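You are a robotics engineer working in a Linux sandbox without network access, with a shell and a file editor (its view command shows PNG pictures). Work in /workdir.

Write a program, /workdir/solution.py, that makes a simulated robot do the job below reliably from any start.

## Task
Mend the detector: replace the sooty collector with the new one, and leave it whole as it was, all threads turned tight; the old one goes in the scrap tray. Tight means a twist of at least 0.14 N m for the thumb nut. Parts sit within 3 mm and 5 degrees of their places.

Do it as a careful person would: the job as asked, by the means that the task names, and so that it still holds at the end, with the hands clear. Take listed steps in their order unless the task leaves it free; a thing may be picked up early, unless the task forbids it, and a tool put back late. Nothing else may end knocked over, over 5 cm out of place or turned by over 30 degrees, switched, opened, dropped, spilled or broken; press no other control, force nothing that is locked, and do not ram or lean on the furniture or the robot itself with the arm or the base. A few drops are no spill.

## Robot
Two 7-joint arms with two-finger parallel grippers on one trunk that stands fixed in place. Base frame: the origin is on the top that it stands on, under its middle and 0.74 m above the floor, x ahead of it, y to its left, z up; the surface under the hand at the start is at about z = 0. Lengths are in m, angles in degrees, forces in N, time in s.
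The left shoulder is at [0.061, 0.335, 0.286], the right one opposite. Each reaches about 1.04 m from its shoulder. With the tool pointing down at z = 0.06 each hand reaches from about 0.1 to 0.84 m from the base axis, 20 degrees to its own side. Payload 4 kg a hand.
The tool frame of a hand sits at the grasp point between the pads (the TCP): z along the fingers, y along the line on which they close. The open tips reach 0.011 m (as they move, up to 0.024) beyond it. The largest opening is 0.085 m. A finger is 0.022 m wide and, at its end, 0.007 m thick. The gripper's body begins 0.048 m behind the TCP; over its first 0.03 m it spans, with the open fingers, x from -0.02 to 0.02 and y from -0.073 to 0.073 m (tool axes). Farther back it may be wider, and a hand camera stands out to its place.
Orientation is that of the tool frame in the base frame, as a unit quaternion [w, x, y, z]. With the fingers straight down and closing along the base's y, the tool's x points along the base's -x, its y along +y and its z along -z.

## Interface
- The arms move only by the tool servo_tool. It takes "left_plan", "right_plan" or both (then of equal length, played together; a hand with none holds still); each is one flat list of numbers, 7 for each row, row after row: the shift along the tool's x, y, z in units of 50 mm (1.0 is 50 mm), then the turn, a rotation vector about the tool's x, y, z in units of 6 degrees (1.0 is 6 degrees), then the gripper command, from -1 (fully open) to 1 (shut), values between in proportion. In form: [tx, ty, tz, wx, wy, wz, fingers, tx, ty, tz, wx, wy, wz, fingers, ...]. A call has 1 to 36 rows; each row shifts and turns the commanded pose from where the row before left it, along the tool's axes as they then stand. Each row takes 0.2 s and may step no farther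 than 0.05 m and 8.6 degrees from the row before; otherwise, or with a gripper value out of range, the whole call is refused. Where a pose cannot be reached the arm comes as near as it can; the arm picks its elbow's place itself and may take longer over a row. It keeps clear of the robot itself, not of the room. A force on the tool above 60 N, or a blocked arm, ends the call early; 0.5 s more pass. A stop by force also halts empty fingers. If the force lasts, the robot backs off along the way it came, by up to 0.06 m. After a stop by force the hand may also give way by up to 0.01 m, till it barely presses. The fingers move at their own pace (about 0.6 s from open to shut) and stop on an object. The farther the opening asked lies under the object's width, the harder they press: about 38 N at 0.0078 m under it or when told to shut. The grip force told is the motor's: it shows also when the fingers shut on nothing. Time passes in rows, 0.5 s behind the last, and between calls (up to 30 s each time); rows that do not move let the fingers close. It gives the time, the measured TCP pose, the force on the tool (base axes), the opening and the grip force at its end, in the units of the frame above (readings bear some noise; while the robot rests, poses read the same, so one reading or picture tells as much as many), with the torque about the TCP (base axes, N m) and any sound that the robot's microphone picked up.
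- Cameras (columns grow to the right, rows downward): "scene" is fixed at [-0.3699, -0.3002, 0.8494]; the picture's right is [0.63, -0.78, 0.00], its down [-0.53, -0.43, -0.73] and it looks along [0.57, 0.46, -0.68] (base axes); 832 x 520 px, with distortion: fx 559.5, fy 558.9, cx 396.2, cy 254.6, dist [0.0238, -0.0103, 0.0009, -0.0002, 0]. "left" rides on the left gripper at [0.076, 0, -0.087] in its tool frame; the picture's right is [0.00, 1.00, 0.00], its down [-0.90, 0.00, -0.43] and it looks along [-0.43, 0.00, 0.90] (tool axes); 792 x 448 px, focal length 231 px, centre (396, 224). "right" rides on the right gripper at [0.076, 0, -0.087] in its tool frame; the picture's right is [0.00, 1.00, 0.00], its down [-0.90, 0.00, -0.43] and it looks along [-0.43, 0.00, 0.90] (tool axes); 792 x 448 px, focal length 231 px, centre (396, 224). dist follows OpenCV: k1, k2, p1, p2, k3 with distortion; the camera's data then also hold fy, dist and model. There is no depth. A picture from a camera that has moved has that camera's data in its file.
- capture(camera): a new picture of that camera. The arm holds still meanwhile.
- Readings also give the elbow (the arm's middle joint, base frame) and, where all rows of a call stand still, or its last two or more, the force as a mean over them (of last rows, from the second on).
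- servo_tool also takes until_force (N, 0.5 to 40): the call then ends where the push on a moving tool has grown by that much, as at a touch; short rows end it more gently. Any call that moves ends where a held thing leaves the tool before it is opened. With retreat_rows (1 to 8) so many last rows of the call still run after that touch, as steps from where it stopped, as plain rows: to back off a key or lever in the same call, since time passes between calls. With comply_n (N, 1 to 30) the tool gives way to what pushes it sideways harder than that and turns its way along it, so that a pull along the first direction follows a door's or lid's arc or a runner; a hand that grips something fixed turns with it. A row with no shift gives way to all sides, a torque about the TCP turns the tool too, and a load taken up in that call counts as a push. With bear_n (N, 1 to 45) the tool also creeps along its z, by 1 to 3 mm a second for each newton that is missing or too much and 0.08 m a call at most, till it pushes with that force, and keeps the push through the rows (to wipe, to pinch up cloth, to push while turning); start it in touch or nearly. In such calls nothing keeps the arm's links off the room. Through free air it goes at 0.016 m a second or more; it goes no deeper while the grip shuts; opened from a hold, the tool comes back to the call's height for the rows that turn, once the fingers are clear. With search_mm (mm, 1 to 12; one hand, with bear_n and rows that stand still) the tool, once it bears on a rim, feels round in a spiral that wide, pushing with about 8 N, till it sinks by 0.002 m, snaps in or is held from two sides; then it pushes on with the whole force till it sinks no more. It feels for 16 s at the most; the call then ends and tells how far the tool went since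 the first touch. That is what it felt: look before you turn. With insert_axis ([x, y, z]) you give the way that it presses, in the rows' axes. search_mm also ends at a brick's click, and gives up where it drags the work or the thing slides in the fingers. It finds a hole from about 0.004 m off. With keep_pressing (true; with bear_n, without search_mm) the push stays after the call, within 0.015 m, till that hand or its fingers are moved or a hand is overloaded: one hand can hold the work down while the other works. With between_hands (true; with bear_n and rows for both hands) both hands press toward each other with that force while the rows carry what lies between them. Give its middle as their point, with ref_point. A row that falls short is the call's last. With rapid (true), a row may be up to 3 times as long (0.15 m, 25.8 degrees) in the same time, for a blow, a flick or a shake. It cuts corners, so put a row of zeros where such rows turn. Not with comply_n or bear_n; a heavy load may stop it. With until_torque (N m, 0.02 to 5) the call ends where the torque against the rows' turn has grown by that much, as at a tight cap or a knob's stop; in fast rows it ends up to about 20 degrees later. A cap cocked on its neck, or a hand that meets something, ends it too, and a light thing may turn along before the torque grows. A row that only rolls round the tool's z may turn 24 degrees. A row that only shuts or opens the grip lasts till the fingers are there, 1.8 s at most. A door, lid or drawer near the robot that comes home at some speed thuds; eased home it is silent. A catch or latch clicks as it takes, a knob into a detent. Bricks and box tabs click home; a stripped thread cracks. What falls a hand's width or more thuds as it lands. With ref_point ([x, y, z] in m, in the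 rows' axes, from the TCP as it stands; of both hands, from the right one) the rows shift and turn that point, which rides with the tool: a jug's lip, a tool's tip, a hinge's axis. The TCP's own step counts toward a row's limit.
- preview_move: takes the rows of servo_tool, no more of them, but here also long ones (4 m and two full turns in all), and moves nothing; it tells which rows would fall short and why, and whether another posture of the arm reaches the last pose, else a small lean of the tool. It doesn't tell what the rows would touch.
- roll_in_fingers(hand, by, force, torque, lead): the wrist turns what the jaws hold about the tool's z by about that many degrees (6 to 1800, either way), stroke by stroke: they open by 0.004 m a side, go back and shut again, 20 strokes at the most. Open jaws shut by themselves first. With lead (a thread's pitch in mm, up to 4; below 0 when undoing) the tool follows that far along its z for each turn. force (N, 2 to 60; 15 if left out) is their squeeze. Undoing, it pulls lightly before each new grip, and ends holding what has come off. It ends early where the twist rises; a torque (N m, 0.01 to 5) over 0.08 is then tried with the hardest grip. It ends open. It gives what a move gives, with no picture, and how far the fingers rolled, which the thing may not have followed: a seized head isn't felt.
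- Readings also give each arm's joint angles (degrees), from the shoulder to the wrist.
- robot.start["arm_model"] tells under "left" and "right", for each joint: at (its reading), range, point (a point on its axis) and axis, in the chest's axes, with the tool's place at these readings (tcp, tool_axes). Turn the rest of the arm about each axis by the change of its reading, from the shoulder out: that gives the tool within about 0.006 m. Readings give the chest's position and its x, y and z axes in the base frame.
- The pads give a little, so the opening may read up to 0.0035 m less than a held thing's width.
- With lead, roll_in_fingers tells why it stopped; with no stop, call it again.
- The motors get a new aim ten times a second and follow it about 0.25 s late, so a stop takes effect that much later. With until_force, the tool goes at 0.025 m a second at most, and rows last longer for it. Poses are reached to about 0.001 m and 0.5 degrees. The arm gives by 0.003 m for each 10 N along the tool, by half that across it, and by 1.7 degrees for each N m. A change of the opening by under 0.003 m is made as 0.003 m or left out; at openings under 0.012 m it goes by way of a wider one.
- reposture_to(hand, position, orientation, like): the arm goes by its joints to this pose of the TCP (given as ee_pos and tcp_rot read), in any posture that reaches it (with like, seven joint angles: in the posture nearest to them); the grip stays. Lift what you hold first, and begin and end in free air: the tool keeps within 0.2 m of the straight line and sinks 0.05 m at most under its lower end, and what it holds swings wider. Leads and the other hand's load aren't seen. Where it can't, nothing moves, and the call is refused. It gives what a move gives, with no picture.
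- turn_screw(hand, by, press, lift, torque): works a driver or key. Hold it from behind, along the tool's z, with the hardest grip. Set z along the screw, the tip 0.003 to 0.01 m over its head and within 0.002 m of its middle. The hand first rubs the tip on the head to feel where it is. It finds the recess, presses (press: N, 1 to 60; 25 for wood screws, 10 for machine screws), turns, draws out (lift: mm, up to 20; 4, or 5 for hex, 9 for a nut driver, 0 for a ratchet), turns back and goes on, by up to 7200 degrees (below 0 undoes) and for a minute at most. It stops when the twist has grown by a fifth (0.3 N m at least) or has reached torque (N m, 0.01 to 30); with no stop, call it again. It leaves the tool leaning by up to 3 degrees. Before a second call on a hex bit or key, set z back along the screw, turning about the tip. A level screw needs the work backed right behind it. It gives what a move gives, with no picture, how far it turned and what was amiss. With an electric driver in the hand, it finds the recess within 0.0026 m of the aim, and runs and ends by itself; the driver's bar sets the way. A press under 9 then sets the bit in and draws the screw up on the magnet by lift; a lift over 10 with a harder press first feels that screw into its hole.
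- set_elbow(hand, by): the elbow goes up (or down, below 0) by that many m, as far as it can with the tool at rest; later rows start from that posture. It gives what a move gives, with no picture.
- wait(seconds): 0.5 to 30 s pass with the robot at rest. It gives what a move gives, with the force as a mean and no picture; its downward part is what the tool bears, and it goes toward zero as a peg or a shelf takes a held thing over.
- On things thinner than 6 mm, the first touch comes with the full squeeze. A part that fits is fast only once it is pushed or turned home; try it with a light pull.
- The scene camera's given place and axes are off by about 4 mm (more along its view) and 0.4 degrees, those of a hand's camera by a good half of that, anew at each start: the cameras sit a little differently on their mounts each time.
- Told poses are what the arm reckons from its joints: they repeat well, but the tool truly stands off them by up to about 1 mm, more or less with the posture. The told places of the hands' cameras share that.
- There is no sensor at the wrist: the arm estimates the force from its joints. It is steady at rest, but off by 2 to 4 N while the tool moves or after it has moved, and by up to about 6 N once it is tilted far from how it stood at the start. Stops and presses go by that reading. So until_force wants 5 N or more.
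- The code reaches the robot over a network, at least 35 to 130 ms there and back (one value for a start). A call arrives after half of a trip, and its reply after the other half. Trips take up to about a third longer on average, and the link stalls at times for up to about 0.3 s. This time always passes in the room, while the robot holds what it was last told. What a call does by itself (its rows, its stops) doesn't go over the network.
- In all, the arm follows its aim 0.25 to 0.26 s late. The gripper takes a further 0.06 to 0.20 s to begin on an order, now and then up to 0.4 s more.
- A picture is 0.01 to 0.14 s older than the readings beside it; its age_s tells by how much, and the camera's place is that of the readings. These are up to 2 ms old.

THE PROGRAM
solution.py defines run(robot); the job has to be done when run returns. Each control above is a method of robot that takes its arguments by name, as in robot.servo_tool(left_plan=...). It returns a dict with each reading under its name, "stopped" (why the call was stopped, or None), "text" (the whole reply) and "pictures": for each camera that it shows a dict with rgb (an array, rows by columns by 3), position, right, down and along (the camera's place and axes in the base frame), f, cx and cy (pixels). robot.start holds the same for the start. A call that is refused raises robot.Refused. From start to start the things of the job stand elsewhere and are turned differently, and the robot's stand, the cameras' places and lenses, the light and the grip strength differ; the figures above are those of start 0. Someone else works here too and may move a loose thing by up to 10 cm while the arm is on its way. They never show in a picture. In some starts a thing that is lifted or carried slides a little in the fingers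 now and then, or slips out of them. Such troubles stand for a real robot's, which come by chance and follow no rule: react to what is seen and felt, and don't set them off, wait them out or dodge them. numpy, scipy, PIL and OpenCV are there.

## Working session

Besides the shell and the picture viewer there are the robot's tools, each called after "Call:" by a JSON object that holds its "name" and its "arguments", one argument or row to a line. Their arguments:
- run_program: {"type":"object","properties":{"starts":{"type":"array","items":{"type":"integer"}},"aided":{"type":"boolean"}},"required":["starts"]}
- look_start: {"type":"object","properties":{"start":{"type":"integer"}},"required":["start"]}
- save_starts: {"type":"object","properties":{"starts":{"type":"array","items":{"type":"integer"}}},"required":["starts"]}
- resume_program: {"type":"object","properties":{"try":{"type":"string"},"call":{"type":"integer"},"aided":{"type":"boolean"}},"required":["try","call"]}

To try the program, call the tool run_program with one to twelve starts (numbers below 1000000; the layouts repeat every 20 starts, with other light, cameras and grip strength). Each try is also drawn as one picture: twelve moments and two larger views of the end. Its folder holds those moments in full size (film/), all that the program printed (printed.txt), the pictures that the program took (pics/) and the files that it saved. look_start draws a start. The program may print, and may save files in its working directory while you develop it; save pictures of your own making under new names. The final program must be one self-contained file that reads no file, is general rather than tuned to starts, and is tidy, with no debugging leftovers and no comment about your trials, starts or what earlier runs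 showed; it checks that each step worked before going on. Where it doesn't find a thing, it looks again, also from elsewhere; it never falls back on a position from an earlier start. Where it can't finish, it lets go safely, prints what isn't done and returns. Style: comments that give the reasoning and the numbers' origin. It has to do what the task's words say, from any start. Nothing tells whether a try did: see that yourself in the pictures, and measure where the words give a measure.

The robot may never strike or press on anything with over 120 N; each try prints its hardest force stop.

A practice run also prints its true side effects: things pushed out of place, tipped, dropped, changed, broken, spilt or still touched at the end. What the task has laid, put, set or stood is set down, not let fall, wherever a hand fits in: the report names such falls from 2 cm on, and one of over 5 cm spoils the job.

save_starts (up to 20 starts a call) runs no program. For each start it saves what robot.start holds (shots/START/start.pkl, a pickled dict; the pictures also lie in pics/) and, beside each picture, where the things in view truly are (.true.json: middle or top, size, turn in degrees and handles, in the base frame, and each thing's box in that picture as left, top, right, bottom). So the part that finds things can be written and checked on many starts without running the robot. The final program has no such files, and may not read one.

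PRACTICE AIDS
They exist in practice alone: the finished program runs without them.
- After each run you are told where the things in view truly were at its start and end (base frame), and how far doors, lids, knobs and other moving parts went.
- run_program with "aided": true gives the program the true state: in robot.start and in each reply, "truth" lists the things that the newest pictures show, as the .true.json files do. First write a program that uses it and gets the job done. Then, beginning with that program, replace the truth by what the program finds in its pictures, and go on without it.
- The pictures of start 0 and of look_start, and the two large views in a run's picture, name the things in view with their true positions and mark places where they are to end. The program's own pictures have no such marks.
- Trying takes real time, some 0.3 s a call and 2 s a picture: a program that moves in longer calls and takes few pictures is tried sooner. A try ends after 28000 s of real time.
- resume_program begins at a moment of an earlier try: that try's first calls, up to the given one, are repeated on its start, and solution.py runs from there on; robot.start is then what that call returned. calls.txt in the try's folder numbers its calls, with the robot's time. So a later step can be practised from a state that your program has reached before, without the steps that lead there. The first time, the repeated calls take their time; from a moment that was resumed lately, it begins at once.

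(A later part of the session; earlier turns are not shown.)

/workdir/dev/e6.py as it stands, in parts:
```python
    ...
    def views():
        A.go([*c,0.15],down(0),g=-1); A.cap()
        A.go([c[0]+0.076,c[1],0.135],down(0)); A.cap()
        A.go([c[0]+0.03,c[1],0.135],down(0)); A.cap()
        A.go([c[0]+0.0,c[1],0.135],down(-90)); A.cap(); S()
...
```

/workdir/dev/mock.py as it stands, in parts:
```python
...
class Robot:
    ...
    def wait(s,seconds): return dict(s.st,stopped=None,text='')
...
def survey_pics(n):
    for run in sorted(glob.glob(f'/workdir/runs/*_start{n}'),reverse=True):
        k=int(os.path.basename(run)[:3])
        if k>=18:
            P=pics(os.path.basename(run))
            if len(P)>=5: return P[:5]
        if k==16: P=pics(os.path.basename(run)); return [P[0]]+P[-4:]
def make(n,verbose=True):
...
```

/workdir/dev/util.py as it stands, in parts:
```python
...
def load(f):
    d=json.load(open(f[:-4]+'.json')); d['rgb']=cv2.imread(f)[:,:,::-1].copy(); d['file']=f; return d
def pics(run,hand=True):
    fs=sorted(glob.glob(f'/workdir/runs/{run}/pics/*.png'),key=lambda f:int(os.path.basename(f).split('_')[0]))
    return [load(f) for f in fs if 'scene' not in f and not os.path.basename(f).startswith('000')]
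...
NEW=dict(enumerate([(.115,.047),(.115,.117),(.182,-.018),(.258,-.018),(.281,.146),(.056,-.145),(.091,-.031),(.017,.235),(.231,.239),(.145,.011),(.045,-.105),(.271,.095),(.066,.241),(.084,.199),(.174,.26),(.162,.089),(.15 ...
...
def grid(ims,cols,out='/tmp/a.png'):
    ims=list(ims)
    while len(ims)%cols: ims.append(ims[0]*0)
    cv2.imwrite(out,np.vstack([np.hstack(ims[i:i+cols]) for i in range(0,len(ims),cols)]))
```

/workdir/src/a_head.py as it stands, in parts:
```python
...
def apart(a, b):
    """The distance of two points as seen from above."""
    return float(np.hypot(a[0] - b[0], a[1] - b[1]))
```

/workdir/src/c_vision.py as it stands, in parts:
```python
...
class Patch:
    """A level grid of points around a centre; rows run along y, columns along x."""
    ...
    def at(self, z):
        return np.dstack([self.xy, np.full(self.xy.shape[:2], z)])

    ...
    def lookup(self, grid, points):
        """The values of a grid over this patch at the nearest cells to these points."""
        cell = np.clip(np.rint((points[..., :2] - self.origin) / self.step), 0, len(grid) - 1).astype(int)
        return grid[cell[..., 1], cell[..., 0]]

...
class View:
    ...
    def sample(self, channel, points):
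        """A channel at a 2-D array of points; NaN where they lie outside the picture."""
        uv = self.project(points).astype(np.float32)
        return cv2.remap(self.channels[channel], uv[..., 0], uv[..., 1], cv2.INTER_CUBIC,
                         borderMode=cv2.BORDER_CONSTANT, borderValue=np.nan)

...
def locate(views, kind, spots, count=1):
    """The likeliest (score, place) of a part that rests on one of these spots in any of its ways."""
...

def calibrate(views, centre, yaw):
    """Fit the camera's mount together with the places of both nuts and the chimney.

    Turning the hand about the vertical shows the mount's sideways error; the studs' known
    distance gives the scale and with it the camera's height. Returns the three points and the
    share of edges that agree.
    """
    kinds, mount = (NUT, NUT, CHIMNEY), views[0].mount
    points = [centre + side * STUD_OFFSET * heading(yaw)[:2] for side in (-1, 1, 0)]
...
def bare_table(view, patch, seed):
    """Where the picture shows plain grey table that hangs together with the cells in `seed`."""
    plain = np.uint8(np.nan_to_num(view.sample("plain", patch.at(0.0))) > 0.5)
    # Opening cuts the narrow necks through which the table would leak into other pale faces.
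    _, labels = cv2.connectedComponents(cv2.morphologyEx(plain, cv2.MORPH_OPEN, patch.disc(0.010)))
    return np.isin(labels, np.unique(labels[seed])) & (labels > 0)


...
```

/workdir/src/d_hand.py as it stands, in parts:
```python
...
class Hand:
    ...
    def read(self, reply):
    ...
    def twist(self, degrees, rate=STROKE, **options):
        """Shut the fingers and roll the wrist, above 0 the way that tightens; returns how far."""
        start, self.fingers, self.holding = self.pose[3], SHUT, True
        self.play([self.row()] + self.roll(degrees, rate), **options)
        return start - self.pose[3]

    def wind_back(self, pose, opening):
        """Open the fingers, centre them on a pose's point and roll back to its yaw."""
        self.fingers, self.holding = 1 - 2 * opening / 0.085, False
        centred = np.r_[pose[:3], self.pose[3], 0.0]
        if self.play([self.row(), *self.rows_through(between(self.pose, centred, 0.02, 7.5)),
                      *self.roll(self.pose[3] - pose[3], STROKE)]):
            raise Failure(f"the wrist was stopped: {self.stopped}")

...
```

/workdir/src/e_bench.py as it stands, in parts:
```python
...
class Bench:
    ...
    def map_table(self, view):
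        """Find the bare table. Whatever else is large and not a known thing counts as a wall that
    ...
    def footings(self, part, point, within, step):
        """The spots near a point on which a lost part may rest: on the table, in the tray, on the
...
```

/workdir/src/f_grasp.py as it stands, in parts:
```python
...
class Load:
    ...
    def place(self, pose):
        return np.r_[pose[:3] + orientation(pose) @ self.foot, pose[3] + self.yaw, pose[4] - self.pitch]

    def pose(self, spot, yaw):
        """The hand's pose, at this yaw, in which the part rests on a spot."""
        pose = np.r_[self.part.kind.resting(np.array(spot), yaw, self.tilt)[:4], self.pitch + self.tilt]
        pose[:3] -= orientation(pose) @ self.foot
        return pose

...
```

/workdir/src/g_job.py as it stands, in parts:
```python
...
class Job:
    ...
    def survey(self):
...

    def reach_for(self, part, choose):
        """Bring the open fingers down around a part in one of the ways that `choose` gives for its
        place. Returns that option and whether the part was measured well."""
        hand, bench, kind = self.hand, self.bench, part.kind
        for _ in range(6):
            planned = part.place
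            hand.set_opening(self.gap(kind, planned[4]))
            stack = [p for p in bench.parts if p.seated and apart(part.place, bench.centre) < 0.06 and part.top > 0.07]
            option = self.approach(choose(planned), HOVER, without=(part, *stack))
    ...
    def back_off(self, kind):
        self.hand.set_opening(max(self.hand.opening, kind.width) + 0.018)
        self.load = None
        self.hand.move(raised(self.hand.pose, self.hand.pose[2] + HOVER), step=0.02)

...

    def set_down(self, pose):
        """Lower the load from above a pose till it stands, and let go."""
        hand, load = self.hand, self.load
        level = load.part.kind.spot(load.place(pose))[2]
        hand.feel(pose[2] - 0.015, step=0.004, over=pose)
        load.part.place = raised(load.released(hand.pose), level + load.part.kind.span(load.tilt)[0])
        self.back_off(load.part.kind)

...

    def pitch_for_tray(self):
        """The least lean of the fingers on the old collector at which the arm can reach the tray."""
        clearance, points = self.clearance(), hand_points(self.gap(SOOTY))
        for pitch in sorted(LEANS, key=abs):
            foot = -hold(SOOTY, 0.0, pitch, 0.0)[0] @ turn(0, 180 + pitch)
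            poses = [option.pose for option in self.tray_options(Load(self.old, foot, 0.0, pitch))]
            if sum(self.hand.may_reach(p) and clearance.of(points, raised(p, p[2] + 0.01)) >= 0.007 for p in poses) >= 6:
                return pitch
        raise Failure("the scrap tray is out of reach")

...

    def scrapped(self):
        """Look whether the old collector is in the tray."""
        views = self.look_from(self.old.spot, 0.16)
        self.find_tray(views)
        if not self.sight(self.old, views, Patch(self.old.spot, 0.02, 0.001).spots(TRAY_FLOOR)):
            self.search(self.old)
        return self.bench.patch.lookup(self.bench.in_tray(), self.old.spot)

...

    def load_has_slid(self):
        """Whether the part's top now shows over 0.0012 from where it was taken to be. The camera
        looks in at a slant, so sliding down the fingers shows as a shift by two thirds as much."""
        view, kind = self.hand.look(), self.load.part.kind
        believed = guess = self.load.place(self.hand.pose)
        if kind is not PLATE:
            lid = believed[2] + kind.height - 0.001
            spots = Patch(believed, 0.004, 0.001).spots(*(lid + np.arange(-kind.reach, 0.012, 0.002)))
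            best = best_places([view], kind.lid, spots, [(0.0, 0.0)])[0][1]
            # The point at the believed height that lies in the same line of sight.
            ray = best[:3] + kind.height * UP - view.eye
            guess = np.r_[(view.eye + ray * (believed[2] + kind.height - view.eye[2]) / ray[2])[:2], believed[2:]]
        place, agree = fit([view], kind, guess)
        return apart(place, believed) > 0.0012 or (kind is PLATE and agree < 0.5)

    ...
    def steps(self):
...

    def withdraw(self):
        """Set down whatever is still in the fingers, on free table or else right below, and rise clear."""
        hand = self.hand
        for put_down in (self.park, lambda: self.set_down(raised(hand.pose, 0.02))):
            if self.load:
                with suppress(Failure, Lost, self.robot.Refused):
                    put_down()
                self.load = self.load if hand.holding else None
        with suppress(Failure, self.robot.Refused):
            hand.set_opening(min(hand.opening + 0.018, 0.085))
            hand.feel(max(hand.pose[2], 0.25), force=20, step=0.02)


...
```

```bash
cd /workdir && cat dev/shim.py dev/mock.py dev/vis.py dev/data.py dev/util.py
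```

```text
# ---- development shim ----
import time as _time, traceback as _tb
_LOG=open('log.txt','w'); _STATE={}
def _fmt(x):
    if isinstance(x,np.ndarray): return '['+' '.join(f'{v:.4f}' if abs(v)<1 and abs(x).max()<400 and len(x)<6 and abs(x[:2]).max()<0.6 else f'{v:.1f}' for v in x.ravel())+']'
    if isinstance(x,float): return f'{x:.2f}'
    return str(x)[:90]
def _log(*a): _LOG.write(f"{_STATE.get('n',0)} t={_STATE.get('t',0):.0f} "+' '.join(_fmt(x) for x in a)+'\n'); _LOG.flush()
def _truth(name=None):
    out=[]
    for t in _STATE.get('truth',[]):
        if t['name'] in('leaflet','scrap tray'): continue
        if name is None or t['name'].split()[-1] in name: out.append(f"{t['name'][:5]}{t['centre']}y{t.get('yaw')}t{t.get('tilt')}")
    return ' '.join(out)
def _note(self,*a):
    _log(*a)
    if a[0]=='STEP': _LOG.write('      T '+_truth()+'\n')
    elif a[0] in('in hand','two views','set down','down','stacked'): _LOG.write('      T '+_truth(a[1])+'\n')
    elif a[0] in('torque','slow','off'): _LOG.write('      T '+_truth('nut')+'\n')
Job.note=_note
import pickle as _pk
_SIGHTS=[]
_sight=Job.sight
def _sight2(self,part,view,within,*a,**k):
    before=part.place.copy(); o=_sight(self,part,view,within,*a,**k)
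    _SIGHTS.append(dict(name=part.name,place=before,within=within,told=view.told,mount=view.mount.copy(),colour=view.table_colour,out=o,truth=_STATE.get('truth'),held=bool(self.load),seated=part.seated,pose=self.hand.pose.copy(),opening=self.hand.opening))
    return o
Job.sight=_sight2
_LOOKS=[]
_look=Hand.look
def _look2(self,*a,**k):
    v=_look(self,*a,**k); _LOOKS.append(dict(told=v.told,mount=v.mount,colour=v.table_colour,truth=_STATE.get('truth'),pose=self.pose.copy(),opening=self.opening,n=_STATE['n'])); return v
Hand.look=_look2
class _Robot:
    def __init__(s,r): s._r=r; s.start=r.start; s.Refused=r.Refused
    def __getattr__(s,k):
        f=getattr(s._r,k)
        def g(**kw):
            _STATE['n']=_STATE.get('n',0)+1
            o=f(**kw)
            if 'time_s' in o: _STATE['t']=o['time_s']
            if o.get('truth'): _STATE['truth']=o['truth']
            extra=[l[:200] for l in o['text'].split('\n') if l and not l.startswith(('left_','right_','chest','time')) and 'joints allow' not in l]
            if k=='preview_move':
                if 'fall short' in o['text']: _log('   preview',o['text'][:90].replace('\n',' '),o['text'][90:180].replace('\n',' '))
            elif k!='capture' and extra and not (len(extra)==1 and 'the force on the tool changed' in extra[0]): _LOG.write(f"{_STATE['n']}    reply {extra}\n")
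            return o
        return g
_run=run
def run(robot):
    try: _run(_Robot(robot))
    except Exception: _LOG.write(_tb.format_exc()); print(_tb.format_exc()[-700:])
    _LOG.write('END T '+_truth()+'\n'); _LOG.close(); _pk.dump(_SIGHTS,open('sights.pkl','wb')); _pk.dump(_LOOKS,open('looks.pkl','wb'))
# planning-only mock: real survey pictures, ideal sensing afterwards
import sys,pickle,glob,time,traceback; sys.path.insert(0,'/workdir/dev')
from util import *
import importlib.util
src=''.join(open(f).read() for f in sorted(glob.glob('/workdir/src/[a-g]_*.py')))
open('/tmp/sol_mock.py','w').write(src)
spec=importlib.util.spec_from_file_location('sol_mock','/tmp/sol_mock.py'); S=importlib.util.module_from_spec(spec); sys.modules['sol_mock']=S; spec.loader.exec_module(S)
from scipy.spatial.transform import Rotation as Rot
class Arm:
    def __init__(s,m,chest):
        s.at=np.radians(m['at']); s.P=np.array(m['point'])+chest; s.A=np.array(m['axis']); s.A/=np.linalg.norm(s.A,axis=1)[:,None]
        s.t=np.array(m['tcp'])+chest; s.R=Rot.from_matrix(np.array(m['tool_axes']).T).as_matrix(); s.lim=np.radians(m['range']); s.q=s.at.copy()
    def fk(s,q):
        R=np.eye(3); t=np.zeros(3); P=[];A=[]
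        for i in range(7):
            P.append(R@s.P[i]+t); A.append(R@s.A[i])
            r=Rot.from_rotvec(s.A[i]*(q[i]-s.at[i])).as_matrix(); t=R@(s.P[i]-r@s.P[i])+t; R=R@r
        return R@s.t+t,R@s.R,np.array(P),np.array(A)
    def ik(s,q,p,R):
        q=q.copy(); q[2]*=0.7; free=[0,1,3,4,5,6]
        for it in range(25):
            t,r,P,A=s.fk(q); e=np.r_[p-t,0.3*Rot.from_matrix(R@r.T).as_rotvec()]
            if np.linalg.norm(e)<3e-4: break
            J=np.vstack([np.cross(A,t-P).T,0.3*A.T])[:,free]
            dq=J.T@np.linalg.solve(J@J.T+1e-5*np.eye(6),e); dq*=min(1,0.3/max(abs(dq).max(),1e-9))
            q[free]+=dq; q=np.clip(q,s.lim[:,0],s.lim[:,1])
        return q,np.linalg.norm(e)<2e-3
class Robot:
    class Refused(Exception): pass
    def __init__(s,n,P):
        s.start=pickle.load(open(f'/workdir/shots/{n}/start.pkl','rb')); s.P=P; s.k=0; s.st={k:v for k,v in s.start.items()}
        s.arm={d:Arm(s.start['arm_model'][d],np.array(s.start['chest position'])) for d in('left','right')}
        s.pose={d:(np.array(s.start[d+'_ee_pos']),Rot.from_quat(np.roll(s.start[d+'_tcp_rot'],-1)).as_matrix()) for d in('left','right')}
        s.width=0.02; s.previews=0; s.bad=0; s.rows=0
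    def _run(s,kw,commit):
        d='left' if 'left_plan' in kw else 'right'; rows=np.array(kw[d+'_plan']).reshape(-1,7); p,R=s.pose[d]; q=s.arm[d].q; ok=True
        if len(rows)>36: raise s.Refused('rows')
        for r in rows:
            if commit:
                assert np.linalg.norm(r[:3])<=1.0001,r
                assert np.linalg.norm(r[3:6])<=8.6/6 or (np.abs(r[[0,1,2,3,4]]).max()<1e-9 and abs(r[5])<=4.0001),r
            p=p+R@r[:3]*0.05; R=R@Rot.from_rotvec(r[3:6]*6,degrees=True).as_matrix()
            if np.abs(r[:6]).max()>0: q,good=s.arm[d].ik(q,p,R); ok&=good
            if not ok and not commit: s.why=(p.round(3).tolist(),np.degrees(q).round().tolist()); break
        if commit:
            s.rows+=len(rows)+2.5
            if not ok: print('   !! fell short',p.round(3),np.degrees(q).round())
            s.pose[d]=(p,R); s.arm[d].q=q
            s.st.update({d+'_ee_pos':list(p),d+'_tcp_rot':list(np.roll(Rot.from_matrix(R).as_quat(),1)),d+'_joint angles':list(np.degrees(q)),d+'_opening':s.width if rows[-1,6]==1 else (1-rows[-1,6])*0.0425})
        return ok
    def servo_tool(s,**kw): s._run(kw,True); return dict(s.st,stopped=None,text='')
    def wait(s,seconds): return dict(s.st,stopped=None,text='')
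    def preview_move(s,**kw):
        ok=s._run(kw,False); s.previews+=1; s.bad+=not ok; (print('      pv',s.why) if V and not ok else None); return {'text':'ok' if ok else 'would fall short'}
    def capture(s,camera):
        p=s.P[s.k] if s.k<len(s.P) else s.P[0]; s.k+=1; return {'pictures':{camera:p}}
def survey_pics(n):
    for run in sorted(glob.glob(f'/workdir/runs/*_start{n}'),reverse=True):
        k=int(os.path.basename(run)[:3])
        if k>=18:
            P=pics(os.path.basename(run))
            if len(P)>=5: return P[:5]
        if k==16: P=pics(os.path.basename(run)); return [P[0]]+P[-4:]
def make(n,verbose=True):
    P=survey_pics(n)
    if P is None: return None,None
    r=Robot(n,P); job=S.Job(r); J=S.Job
    job.note=lambda *a:None
    def sight(part,view,within,*a,**k):
        if part.name=='new collector' and not part.seated and not job.load: return np.array([*NEW[n],0,0])
        return part.place.copy()
    job.sight=sight
    return r,job
def play(n,verbose=True):
    r,job=make(n)
    if job is None: return
    fit0=S.fit; t0=time.time()
    ap=job.approach
    def approach(poses,*a,**k):
        p=ap(poses,*a,**k)
        if verbose: print('     ->',k.get('what',a[-1] if a and isinstance(a[-1],str) else ''),p.round(3).tolist())
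        return p
    job.approach=approach
    try:
        for i,(name,step) in enumerate(job.steps()):
            if verbose: print('  ',name)
            step()
            if i==0:
                S.fit=lambda views,kind,place,**k:(np.array(place),1.0)
                job.find_tray=lambda view=None:None
                patch_after_survey(r,job)
        print(n,'OK',f'sim {r.rows*0.2:.0f}s previews {r.previews} bad {r.bad} cpu {time.time()-t0:.0f}',[ (p.name[:8],p.place[:2].round(2).tolist()) for p in job.bench.parts if not p.seated])
    except S.Failure as e: print(n,'FAIL',name,e)
    finally: S.fit=fit0
    return job
def patch_after_survey(r,job):
    g=job.grip
    def grip(part): r.width=part.kind.width; return g(part)
    job.grip=grip
    sw=job.sweep
    def sweep(p):
        o=sw(p); print('     sweep',np.round(o)) if V else None; return o
    job.sweep=sweep
    feel=job.hand.feel
    def f(z,force=6,step=0.003,over=None):
        if job.load and z<job.hand.pose[2] and over is not None: feel(over[2],force,step,over); return True
        return feel(z,force,step,over)
    job.hand.feel=f
    def tighten(nut,pose,span): job.hand.set_opening(job.gap(S.NUT)); job.hand.move(S.raised(pose,pose[2]+S.HOVER))
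    job.tighten=tighten
    job.stroke=lambda d,**k:d*20
V=False
def picture(job,out):
    b=job.bench; h=np.maximum(b.known_heights(),b.unknown)
    im=np.dstack([np.clip(h*2000,0,255),b.bare*120,np.clip(b.unknown*900,0,255)]).astype(np.uint8)
    return cv2.flip(cv2.transpose(im),-1)[60:420]
if __name__=='__main__':
    V='-v' in sys.argv; ims=[]
    for n in [int(a) for a in sys.argv[1:] if a!='-v'] or range(20):
        job=play(n,V)
        if job: im=picture(job,None).copy(); cv2.putText(im,str(n),(5,20),0,0.7,(255,255,255),2); ims.append(im)
    grid(ims,min(4,len(ims)))
import sys,importlib.util,glob; sys.path.insert(0,'/workdir/dev')
from data import *
def module(pat='[a-c]'):
    src=''.join(open(f).read() for f in sorted(glob.glob(f'/workdir/src/{pat}_*.py'))); fn=f'/tmp/sol_{os.getpid()}.py'; open(fn,'w').write(src)
    spec=importlib.util.spec_from_file_location('solv',fn); S=importlib.util.module_from_spec(spec); sys.modules['solv']=S; spec.loader.exec_module(S); return S
S=module()
KIND={'thumb nut':S.NUT,'detector chimney':S.CHIMNEY,'insulator ring':S.RING,'new collector':S.COLLECTOR,'sooty collector':S.SOOTY}
def view(s): return S.View(load(s['file']),s['mount'].copy(),s['colour'])
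def draw(v,kind,place,size=200):
    pts,tan,bore=S.outline(kind,place,v.eye); uv=v.project(pts+place[:3]); c=(uv.max(0)+uv.min(0))/2; w=int(max(uv.max(0)-uv.min(0))*1.4)+4
    im=np.clip(v.rgb*130,0,255).astype(np.uint8)[:,:,::-1].copy(); k=size/w
    M=np.array([[k,0,size/2-k*c[0]],[0,k,size/2-k*c[1]]]); out=cv2.warpAffine(im,M,(size,size),flags=cv2.INTER_CUBIC)
    for p,b in zip(uv@M[:,:2].T+M[:,2],bore): cv2.circle(out,tuple(int(round(x)) for x in p),1,(0,255,0) if b else (0,0,255),-1)
    return out
def cases(pattern,maxd=0.3,zmax=0.04):
    for s in looks(pattern):
        v=None
        for t in s['truth'] or []:
            if t['name'] in KIND and 'centre' in t and t['centre'][2]<zmax:
                c=np.array(t['centre']); d=np.linalg.norm(c-s['told'])
                if d>maxd: continue
                v=v or view(s); u,w=v.project(c)
                if 60<u<730 and 30<w<235: yield s,v,t,d
import sys,pickle; sys.path.insert(0,'/workdir/dev')
from util import *
def sights(pattern='02*'):
    out=[]
    for f in sorted(glob.glob(f'/workdir/runs/{pattern}/sights.pkl')):
        run=os.path.basename(os.path.dirname(f)); js={}
        for j in glob.glob(os.path.dirname(f)+'/pics/*.json'):
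            if 'scene' in j or 'true' in j: continue
            js.setdefault(tuple(json.load(open(j))['position']),[]).append(j[:-5]+'.png')
        for s in pickle.load(open(f,'rb')):
            c=js.get(tuple(s['told']))
            if not c: continue
            s['file']=sorted(c)[0]; s['run']=run
            key={'sooty collector':'sooty collector','new collector':'new collector','chimney':'detector chimney','clamp plate':'clamp plate','insulator ring':'insulator ring'}.get(s['name'],'thumb nut')
            T=[t for t in (s['truth'] or []) if t['name']==key]
            h={'thumb nut':.014,'insulator ring':.014,'clamp plate':.01,'detector chimney':.066}.get(key,.044)
            T.sort(key=lambda t:np.linalg.norm(np.array(t['centre'])-(s['place'][:3]+[0,0,h/2])))
            s['T']=T[0] if T else None; s['key']=key; s['h']=h
            out.append(s)
    return out
def looks(pattern='021*'):
    out=[]
    for f in sorted(glob.glob(f'/workdir/runs/{pattern}/looks.pkl')):
        run=os.path.basename(os.path.dirname(f)); js={}
        for j in glob.glob(os.path.dirname(f)+'/pics/*.json'):
            if 'scene' in j or 'true' in j: continue
            js.setdefault(tuple(json.load(open(j))['position']),[]).append(j[:-5]+'.png')
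        for s in pickle.load(open(f,'rb')):
            c=js.get(tuple(s['told']))
            if not c: continue
            c=sorted(c,key=lambda f:abs(int(os.path.basename(f).split('_')[0])-s['n'])); s['file']=c[0]; s['run']=run; out.append(s)
    return out
import glob,json,os,re,cv2,numpy as np
def load(f):
    d=json.load(open(f[:-4]+'.json')); d['rgb']=cv2.imread(f)[:,:,::-1].copy(); d['file']=f; return d
def pics(run,hand=True):
    fs=sorted(glob.glob(f'/workdir/runs/{run}/pics/*.png'),key=lambda f:int(os.path.basename(f).split('_')[0]))
    return [load(f) for f in fs if 'scene' not in f and not os.path.basename(f).startswith('000')]
DET={s:(0.138,0.135) for s in range(20)}
DET.update({1:(0.038,0.135),15:(0.038,0.135),5:(0.138,0.085),13:(0.138,0.085),10:(0.138,0.185),16:(0.138,0.185),19:(0.062,-0.135)})
NEW=dict(enumerate([(.115,.047),(.115,.117),(.182,-.018),(.258,-.018),(.281,.146),(.056,-.145),(.091,-.031),(.017,.235),(.231,.239),(.145,.011),(.045,-.105),(.271,.095),(.066,.241),(.084,.199),(.174,.26),(.162,.089),(.158,-.009),(.261,.187),(.087,.068),(.148,.03)]))
LEAF={0:(0.392,0.1,-102),1:(0.309,0.256,-93),2:(0.337,0.163,-86),3:(0.377,0.252,-93),4:(0.441,0.111,-96),5:(0.456,0.03,-100),6:(0.304,0.086,-86),7:(0.372,0.019,-84),8:(0.442,0.056,-105),9:(0.45,0.164,-81),10:(0.42,0.073,-87),11:(0.455,0.137,-94),12:(0.464,0.118,-101),13:(0.446,0.186,-84),14:(0.343,0.192,-91),15:(0.346,0.171,-107),16:(0.359,0.214,-101),17:(0.456,0.194,-104),18:(0.426,0.1,-84),19:(-0.239,-0.089,93)}
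def grid(ims,cols,out='/tmp/a.png'):
    ims=list(ims)
    while len(ims)%cols: ims.append(ims[0]*0)
    cv2.imwrite(out,np.vstack([np.hstack(ims[i:i+cols]) for i in range(0,len(ims),cols)]))
```

```bash
cd /workdir && cp dev/shim.py dev/shim_old.py && cat > dev/shim.py <<'EOF'


# ---- development shim ----
import time as _time, traceback as _tb, pickle as _pk
_LOG=open('log.txt','w'); _STATE={}
def _fmt(x):
    if isinstance(x,Option): return f'O({x.cost:.1f} {_fmt(x.pose)} t{x.tilt:.0f})'
    if isinstance(x,Part): return x.name
    if isinstance(x,Kind): return f'K{x.width}'
    if isinstance(x,np.ndarray):
        if x.size>8: return f'arr{x.shape}'
        return '['+' '.join(f'{v:.4f}' if i<3 and abs(v)<1 else f'{v:.1f}' for i,v in enumerate(x.ravel()))+']'
    if isinstance(x,float): return f'{x:.3f}'
    if isinstance(x,View): return 'V'
    if isinstance(x,(list,tuple)):
        return f'list{len(x)}' if len(x)>5 else '('+' '.join(_fmt(v) for v in x)+')'
    if callable(x): return 'f'
    return str(x)[:90]
def _log(*a): _LOG.write(f"{_STATE.get('n',0)} t={_STATE.get('t',0):.0f} "+'  '*_STATE.get('d',0)+' '.join(_fmt(x) for x in a)+'\n'); _LOG.flush()
def _truth(name=None):
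    out=[]
    for t in _STATE.get('truth',[]):
        if t['name'] in('leaflet',) or 'centre' not in t: continue
        if name is None or t['name'].split()[-1] in name and (not name.endswith('collector') or t['name']==name): out.append(f"{t['name'][:5]}{t['centre']}y{t.get('yaw')}t{t.get('tilt')}")
    return ' '.join(out)
def _wrap(owner,name,before=False,after=None,args=True):
    f=globals()[name] if owner is None else getattr(owner,name)
    def g(*a,**k):
        shown=(a if owner is None else a[1:]) if args else ()
        if before: _log('>',name,*shown)
        _STATE['d']=_STATE.get('d',0)+before; c=_time.process_time()
        try: o=f(*a,**k)
        except (Lost,Failure) as e:
            _STATE['d']-=before; _log('!',name,type(e).__name__,str(e)); raise
        _STATE['d']-=before; c=_time.process_time()-c
        if not before or o is not None or after: _log('<' if before else '=',name,*(() if before else shown),'->',o,*(after(*a) if after else ()),f'cpu{c:.0f}' if c>3 and not before else '')
        return o
    if owner is None: globals()[name]=g
    else: setattr(owner,name,g)
_T=lambda name:'\n          T '+_truth(name) if _STATE.get('truth') else ''
class _S(str): pass
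_fmt0=_fmt
def _fmt(x): return x if isinstance(x,_S) else _fmt0(x)
for _n in('search','carry','take','park','unscrew','tighten','fit_on','scrapped','withdraw','sweep'): _wrap(Job,_n,True)
_wrap(Job,'approach',args=False)
_wrap(Job,'leads',args=False)
_wrap(Job,'pitch_for_tray')
_wrap(Job,'find_tray',args=False,after=lambda s,*a:(s.bench.tray,))
_wrap(Job,'sight',args=False,after=lambda s,p,*a:(p,p.place,_S(_T(p.name))))
_wrap(Job,'reach_for',args=False,after=lambda s,p,*a:(p,p.place))
_wrap(Job,'grip',args=False,after=lambda s,p,*a:(s.hand.opening*1000,s.load.foot,s.load.pitch,s.load.tilt,s.load.exact))
_wrap(Job,'set_down',after=lambda s,*a:(s.hand.pose,))
_wrap(Job,'load_has_slid',after=lambda s:(s.load.place(s.hand.pose),_S(_T(s.load.part.name))))
for _n in('locate','fit','calibrate'): _wrap(None,_n,args=False)
_wrap(Hand,'feel',after=lambda s,*a:(s.pose[2]*1000,))
_wrap(Hand,'twist',after=lambda s,*a:(s.stopped or '',s.opening*1000,_STATE.get('moment')))
_steps=Job.steps
def _steps2(self):
    def mk(name,step):
        def g():
            _STATE['d']=0; _log('STEP',name); _LOG.write('          T '+_truth()+'\n'); step()
        return g
    return [(n,mk(n,s)) for n,s in _steps(self)]
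Job.steps=_steps2
_LOOKS=[]
_look=Hand.look
def _look2(self,*a,**k):
    v=_look(self,*a,**k); _LOOKS.append(dict(told=v.told,mount=v.mount,colour=v.table_colour,truth=_STATE.get('truth'),pose=self.pose.copy(),opening=self.opening,n=_STATE['n'])); return v
Hand.look=_look2
class _Robot:
    def __init__(s,r): s._r=r; s.start=r.start; s.Refused=r.Refused
    def __getattr__(s,k):
        f=getattr(s._r,k)
        def g(**kw):
            _STATE['n']=_STATE.get('n',0)+1
            try: o=f(**kw)
            except s.Refused as e: _log('   refused',k,str(e)); raise
            if 'time_s' in o: _STATE['t']=o['time_s']
            if o.get('truth'): _STATE['truth']=o['truth']
            for d in('left','right'):
                if d+'_plan' in kw and d+'_moment' in o: _STATE['moment']=o[d+'_moment']
            extra=[l[:200] for l in o['text'].split('\n') if l and not l.startswith(('left_','right_','chest','time')) and 'joints allow' not in l]
            if k=='preview_move':
                if 'fall short' in o['text']: _log('   preview',o['text'][:90].replace('\n',' '),o['text'][90:180].replace('\n',' '))
            elif k!='capture' and extra and not (len(extra)==1 and ('the force on the tool changed' in extra[0])): _LOG.write(f"{_STATE['n']}    reply {extra}\n")
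            return o
        return g
_run=run
def run(robot):
    try: _run(_Robot(robot))
    except Exception: _LOG.write(_tb.format_exc()); print(_tb.format_exc()[-700:])
    _LOG.write('END T '+_truth()+'\n'); _LOG.close(); _pk.dump(_LOOKS,open('looks.pkl','wb'))
EOF
cp dev/mock.py dev/mock_old.py
python - <<'EOF'
s=open('/workdir/dev/mock.py').read()
i=s.index('def make(n'); j=s.index('V=False')
s=s[:i]+'''def make(n,verbose=True):
    P=survey_pics(n)
    if P is None: return None,None
    r=Robot(n,P); job=S.Job(r)
    def sight(part,views,spots):
        if part.name=='new collector' and not part.seated and not job.load and not hasattr(job,'done'):
            if S.apart(part.place,NEW[n])>0.015: print('   wrong lead',part.place.round(3)); return False
            part.place=np.array([*NEW[n],0,0,0.]); job.done=1
        return True
    job.sight=sight
    return r,job
def play(n,verbose=True,alter=None):
    r,job=make(n)
    if job is None: return
    saved=S.fit,S.vanished; t0=time.time()
    ap=job.approach
    def approach(*a,**k):
        p=ap(*a,**k)
        if verbose: print('     ->',None if p is None else (round(p.cost,1),p.pose.round(3).tolist(),p.tilt))
        return p
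    job.approach=approach
    try:
        for i,(name,step) in enumerate(job.steps()):
            if verbose: print('  ',name)
            if alter: alter(i,job)
            step()
            if i==0:
                S.fit=lambda views,kind,place,**k:(np.array(place),1.0); S.vanished=lambda *a:False
                job.find_tray=lambda view=None:None
                patch_after_survey(r,job)
        print(n,'OK',f'sim {r.rows*0.2:.0f}s previews {r.previews} bad {r.bad} cpu {time.time()-t0:.0f}',job.parked)
    except S.Failure as e: print(n,'FAIL',name,e)
    finally: S.fit,S.vanished=saved
    return job
def patch_after_survey(r,job):
    g=job.grip; job.parked=[]
    def grip(part,*a): r.width=part.kind.width; return g(part,*a)
    job.grip=grip
    sd=job.set_down
    def set_down(pose):
        part=job.load.part; sd(pose); job.parked.append((part.name[:7],*part.place[:2].round(2).tolist())+((int(part.place[4]),) if part.place[4] else ()))
    job.set_down=set_down
    sw=job.sweep
    def sweep(p):
        o=sw(p); print('     sweep',o[0].round(3),o[1]) if V else None; r.width=0.0216; return o
    job.sweep=sweep
    feel=job.hand.feel
    def f(z,force=6,step=0.003,over=None):
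        if job.load and z<job.hand.pose[2] and over is not None: feel(over[2],force,step,over); return True
        return feel(z,force,step,over)
    job.hand.feel=f
    def tighten(pose,span): job.hand.twist(span); job.hand.wind_back(pose,0.03); job.back_off(S.NUT); return 2200
    job.tighten=tighten
    job.load_has_slid=lambda:False
'''+s[j:]
s=s.replace("    def wait(s,seconds)","    def reposture_to(s,**kw): return dict(s.st,stopped=None,text='')\n    def wait(s,seconds)")
open('/workdir/dev/mock.py','w').write(s)
EOF
timeout 500 python dev/mock.py -v 0 2>&1 | tail -70
```

```text
   finding the parts
     -> (0.0, [0.135, 0.129, 0.16, 40.312, 0.0], 0.0)
     -> (0.0, [0.135, 0.129, 0.16, -34.688, 0.0], 0.0)
     -> (0.0, [0.135, 0.129, 0.16, -109.688, 0.0], 0.0)
     -> (0.0, [0.135, 0.129, 0.16, -184.688, 0.0], 0.0)
     -> (0.0, [0.137, 0.13, 0.191, -180.0, 0.0], 0.0)
     -> (0.0, [0.137, 0.13, 0.191, -90.0, 0.0], 0.0)
   wrong lead [1.37e-01 1.30e-01 1.31e-01 0.00e+00 1.80e+02]
     -> (0.0, [0.145, 0.223, 0.104, -120.0, 0.0], 0.0)
     -> (1.2, [0.145, 0.223, 0.164, -210.0, 0.0], 0.0)
   wrong lead [1.45e-01 2.23e-01 4.40e-02 0.00e+00 1.80e+02]
     -> (0.0, [0.145, 0.103, 0.176, -210.0, 0.0], 0.0)
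     -> (0.0, [0.145, 0.103, 0.176, -120.0, 0.0], 0.0)
   wrong lead [1.66e-01 1.03e-01 1.04e-01 1.80e+02 9.85e+01]
     -> (0.0, [0.2, 0.0, 0.22, -120.0, 0.0], 0.0)
     -> (0.0, [0.2, 0.0, 0.22, -120.0, 0.0], 0.0)
     -> (0.0, [0.2, 0.16, 0.22, -120.0, 0.0], 0.0)
     -> (0.0, [0.2, -0.16, 0.22, -120.0, 0.0], 0.0)
     -> (0.0, [0.08, 0.12, 0.22, -120.0, 0.0], 0.0)
     -> (0.0, [0.08, -0.12, 0.22, -120.0, 0.0], 0.0)
     -> (0.0, [0.34, -0.16, 0.22, -120.0, 0.0], 0.0)
     -> (1.2, [0.34, 0.16, 0.28, -180.0, 0.0], 0.0)
0 FAIL finding the parts could not find the new collector
```

```bash
cd /workdir && cat > /tmp/t.py <<'EOF'
import sys; sys.path.insert(0,'/workdir/dev')
from mock import *
for n in [int(a) for a in sys.argv[1:]]:
    r,job=make(n)
    if job is None: continue
    def search(part,views):
        job.views=views
    job.search=search; job.survey(); job.bench.parts.pop(); job.bench.map_table(job.views[0])
    print(n,NEW[n])
    for v in job.views:
        t0=time.time(); b=job.bench; part=job.new
        spots = b.footings(part, v.eye, 0.3, 0.002)
        shown = b.patch.lookup(v.sample("plain", b.patch.at(0.0)), spots)
        bare = b.patch.lookup(S.bare_table(v, b.patch, b.bare), spots)
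        spots = spots[(np.isfinite(shown) & ~bare) | (spots[:, 2] > 0)]
        f=S.locate([v],part.kind,spots,count=4)
        tr=S.locate([v],part.kind,S.Patch(NEW[n],0.008,0.001).spots(0.0))[0]
        print('  ',len(spots),f'{time.time()-t0:.1f}s',[(round(s,2),p.round(3).tolist()) for s,p in f],'TRUE',round(tr[0],2),tr[1][4],np.linalg.norm(spots[:,:2]-NEW[n],axis=1).min().round(3))
EOF
python /tmp/t.py 0 3
```

```text
0 (0.115, 0.047)
   17936 2.9s [(0.46, [0.137, 0.13, 0.131, 0.0, 180.0]), (0.4, [0.145, 0.223, 0.044, 0.0, 180.0]), (0.38, [0.166, 0.103, 0.104, 180.0, 98.5]), (0.38, [0.139, 0.138, 0.113, 0.0, 180.0])] TRUE 0.42 0.0 0.0
   15231 2.6s [(0.34, [0.112, 0.046, 0.0, 0.0, 0.0]), (0.33, [0.135, 0.132, 0.128, 0.0, 180.0]), (0.28, [0.135, 0.132, 0.108, 0.0, 0.0]), (0.26, [0.124, 0.162, 0.134, 0.0, 180.0])] TRUE 0.44 0.0 0.001
   16151 2.7s [(0.35, [0.133, 0.136, 0.131, 0.0, 180.0]), (0.28, [0.113, 0.047, 0.0, 0.0, 0.0]), (0.27, [0.141, 0.134, 0.113, 0.0, 180.0]), (0.25, [0.163, 0.121, 0.074, 0.0, 180.0])] TRUE 0.28 0.0 0.001
   14429 2.5s [(0.35, [0.139, 0.14, 0.128, 0.0, 180.0]), (0.25, [0.133, 0.13, 0.11, 0.0, 180.0]), (0.25, [0.144, 0.149, 0.131, 240.0, 98.5]), (0.25, [0.121, 0.014, 0.014, 220.0, 98.5])] TRUE 0.24 0.0 0.001
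   15470 2.7s [(0.32, [0.118, 0.202, 0.074, 0.0, 180.0]), (0.32, [0.143, 0.132, 0.134, 0.0, 180.0]), (0.3, [0.073, -0.119, 0.014, 260.0, 98.5]), (0.28, [0.133, 0.136, 0.11, 0.0, 180.0])] TRUE 0.27 0.0 0.001
3 (0.258, -0.018)
   21421 3.5s [(0.48, [0.139, 0.131, 0.134, 0.0, 180.0]), (0.43, [0.141, 0.141, 0.107, 0.0, 180.0]), (0.38, [0.147, 0.226, 0.044, 0.0, 180.0]), (0.36, [0.139, 0.133, 0.111, 0.0, 0.0])] TRUE 0.38 0.0 0.001
   16978 3.0s [(0.42, [0.257, -0.018, 0.0, 0.0, 0.0]), (0.39, [0.137, 0.133, 0.128, 0.0, 180.0]), (0.31, [0.137, 0.133, 0.108, 0.0, 0.0]), (0.29, [0.143, 0.141, 0.107, 0.0, 180.0])] TRUE 0.44 0.0 0.001
   18554 3.1s [(0.37, [0.259, -0.02, 0.0, 0.0, 0.0]), (0.36, [0.135, 0.137, 0.131, 0.0, 180.0]), (0.33, [0.141, 0.135, 0.116, 0.0, 180.0]), (0.28, [0.165, 0.118, 0.074, 0.0, 180.0])] TRUE 0.37 0.0 0.001
   19489 3.4s [(0.38, [0.141, 0.141, 0.134, 0.0, 180.0]), (0.31, [0.135, 0.129, 0.107, 0.0, 180.0]), (0.28, [-0.062, 0.042, 0.0, 0.0, 0.0]), (0.27, [0.125, 0.01, 0.014, 220.0, 98.5])] TRUE 0.27 0.0 0.001
   18351 3.2s [(0.39, [0.258, -0.018, 0.0, 0.0, 0.0]), (0.39, [0.143, 0.135, 0.128, 0.0, 180.0]), (0.32, [0.073, -0.121, 0.014, 260.0, 98.5]), (0.29, [0.135, 0.135, 0.113, 0.0, 180.0])] TRUE 0.46 0.0 0.0
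```

```bash
cd /workdir && ls runs | tail -30 | tr '\n' ' ' && python - <<'EOF'
import sys; sys.path.insert(0,'/workdir/dev')
from util import *
P=pics('021_start3')
print(len(P))
grid([p['rgb'][:,:,::-1] for p in (P[0],P[1],P[3],P[-1])],2)
EOF
grep -n "def find_new\|def find_collector\|def candidates\|def search" -A28 src_old/g_job.py | head -90
```

```text
018_start0 018_start1 018_start19 018_start5 019_start0 019_start1 019_start5 019_start6 020_start0 020_start1 020_start11 020_start12 020_start13 020_start14 020_start5 020_start6 021_start13 021_start15 021_start2 021_start3 021_start4 021_start7 021_start8 021_start9 022_start10 022_start13 022_start15 022_start19 022_start3 022_start8 9grep: src_old/g_job.py: No such file or directory
```

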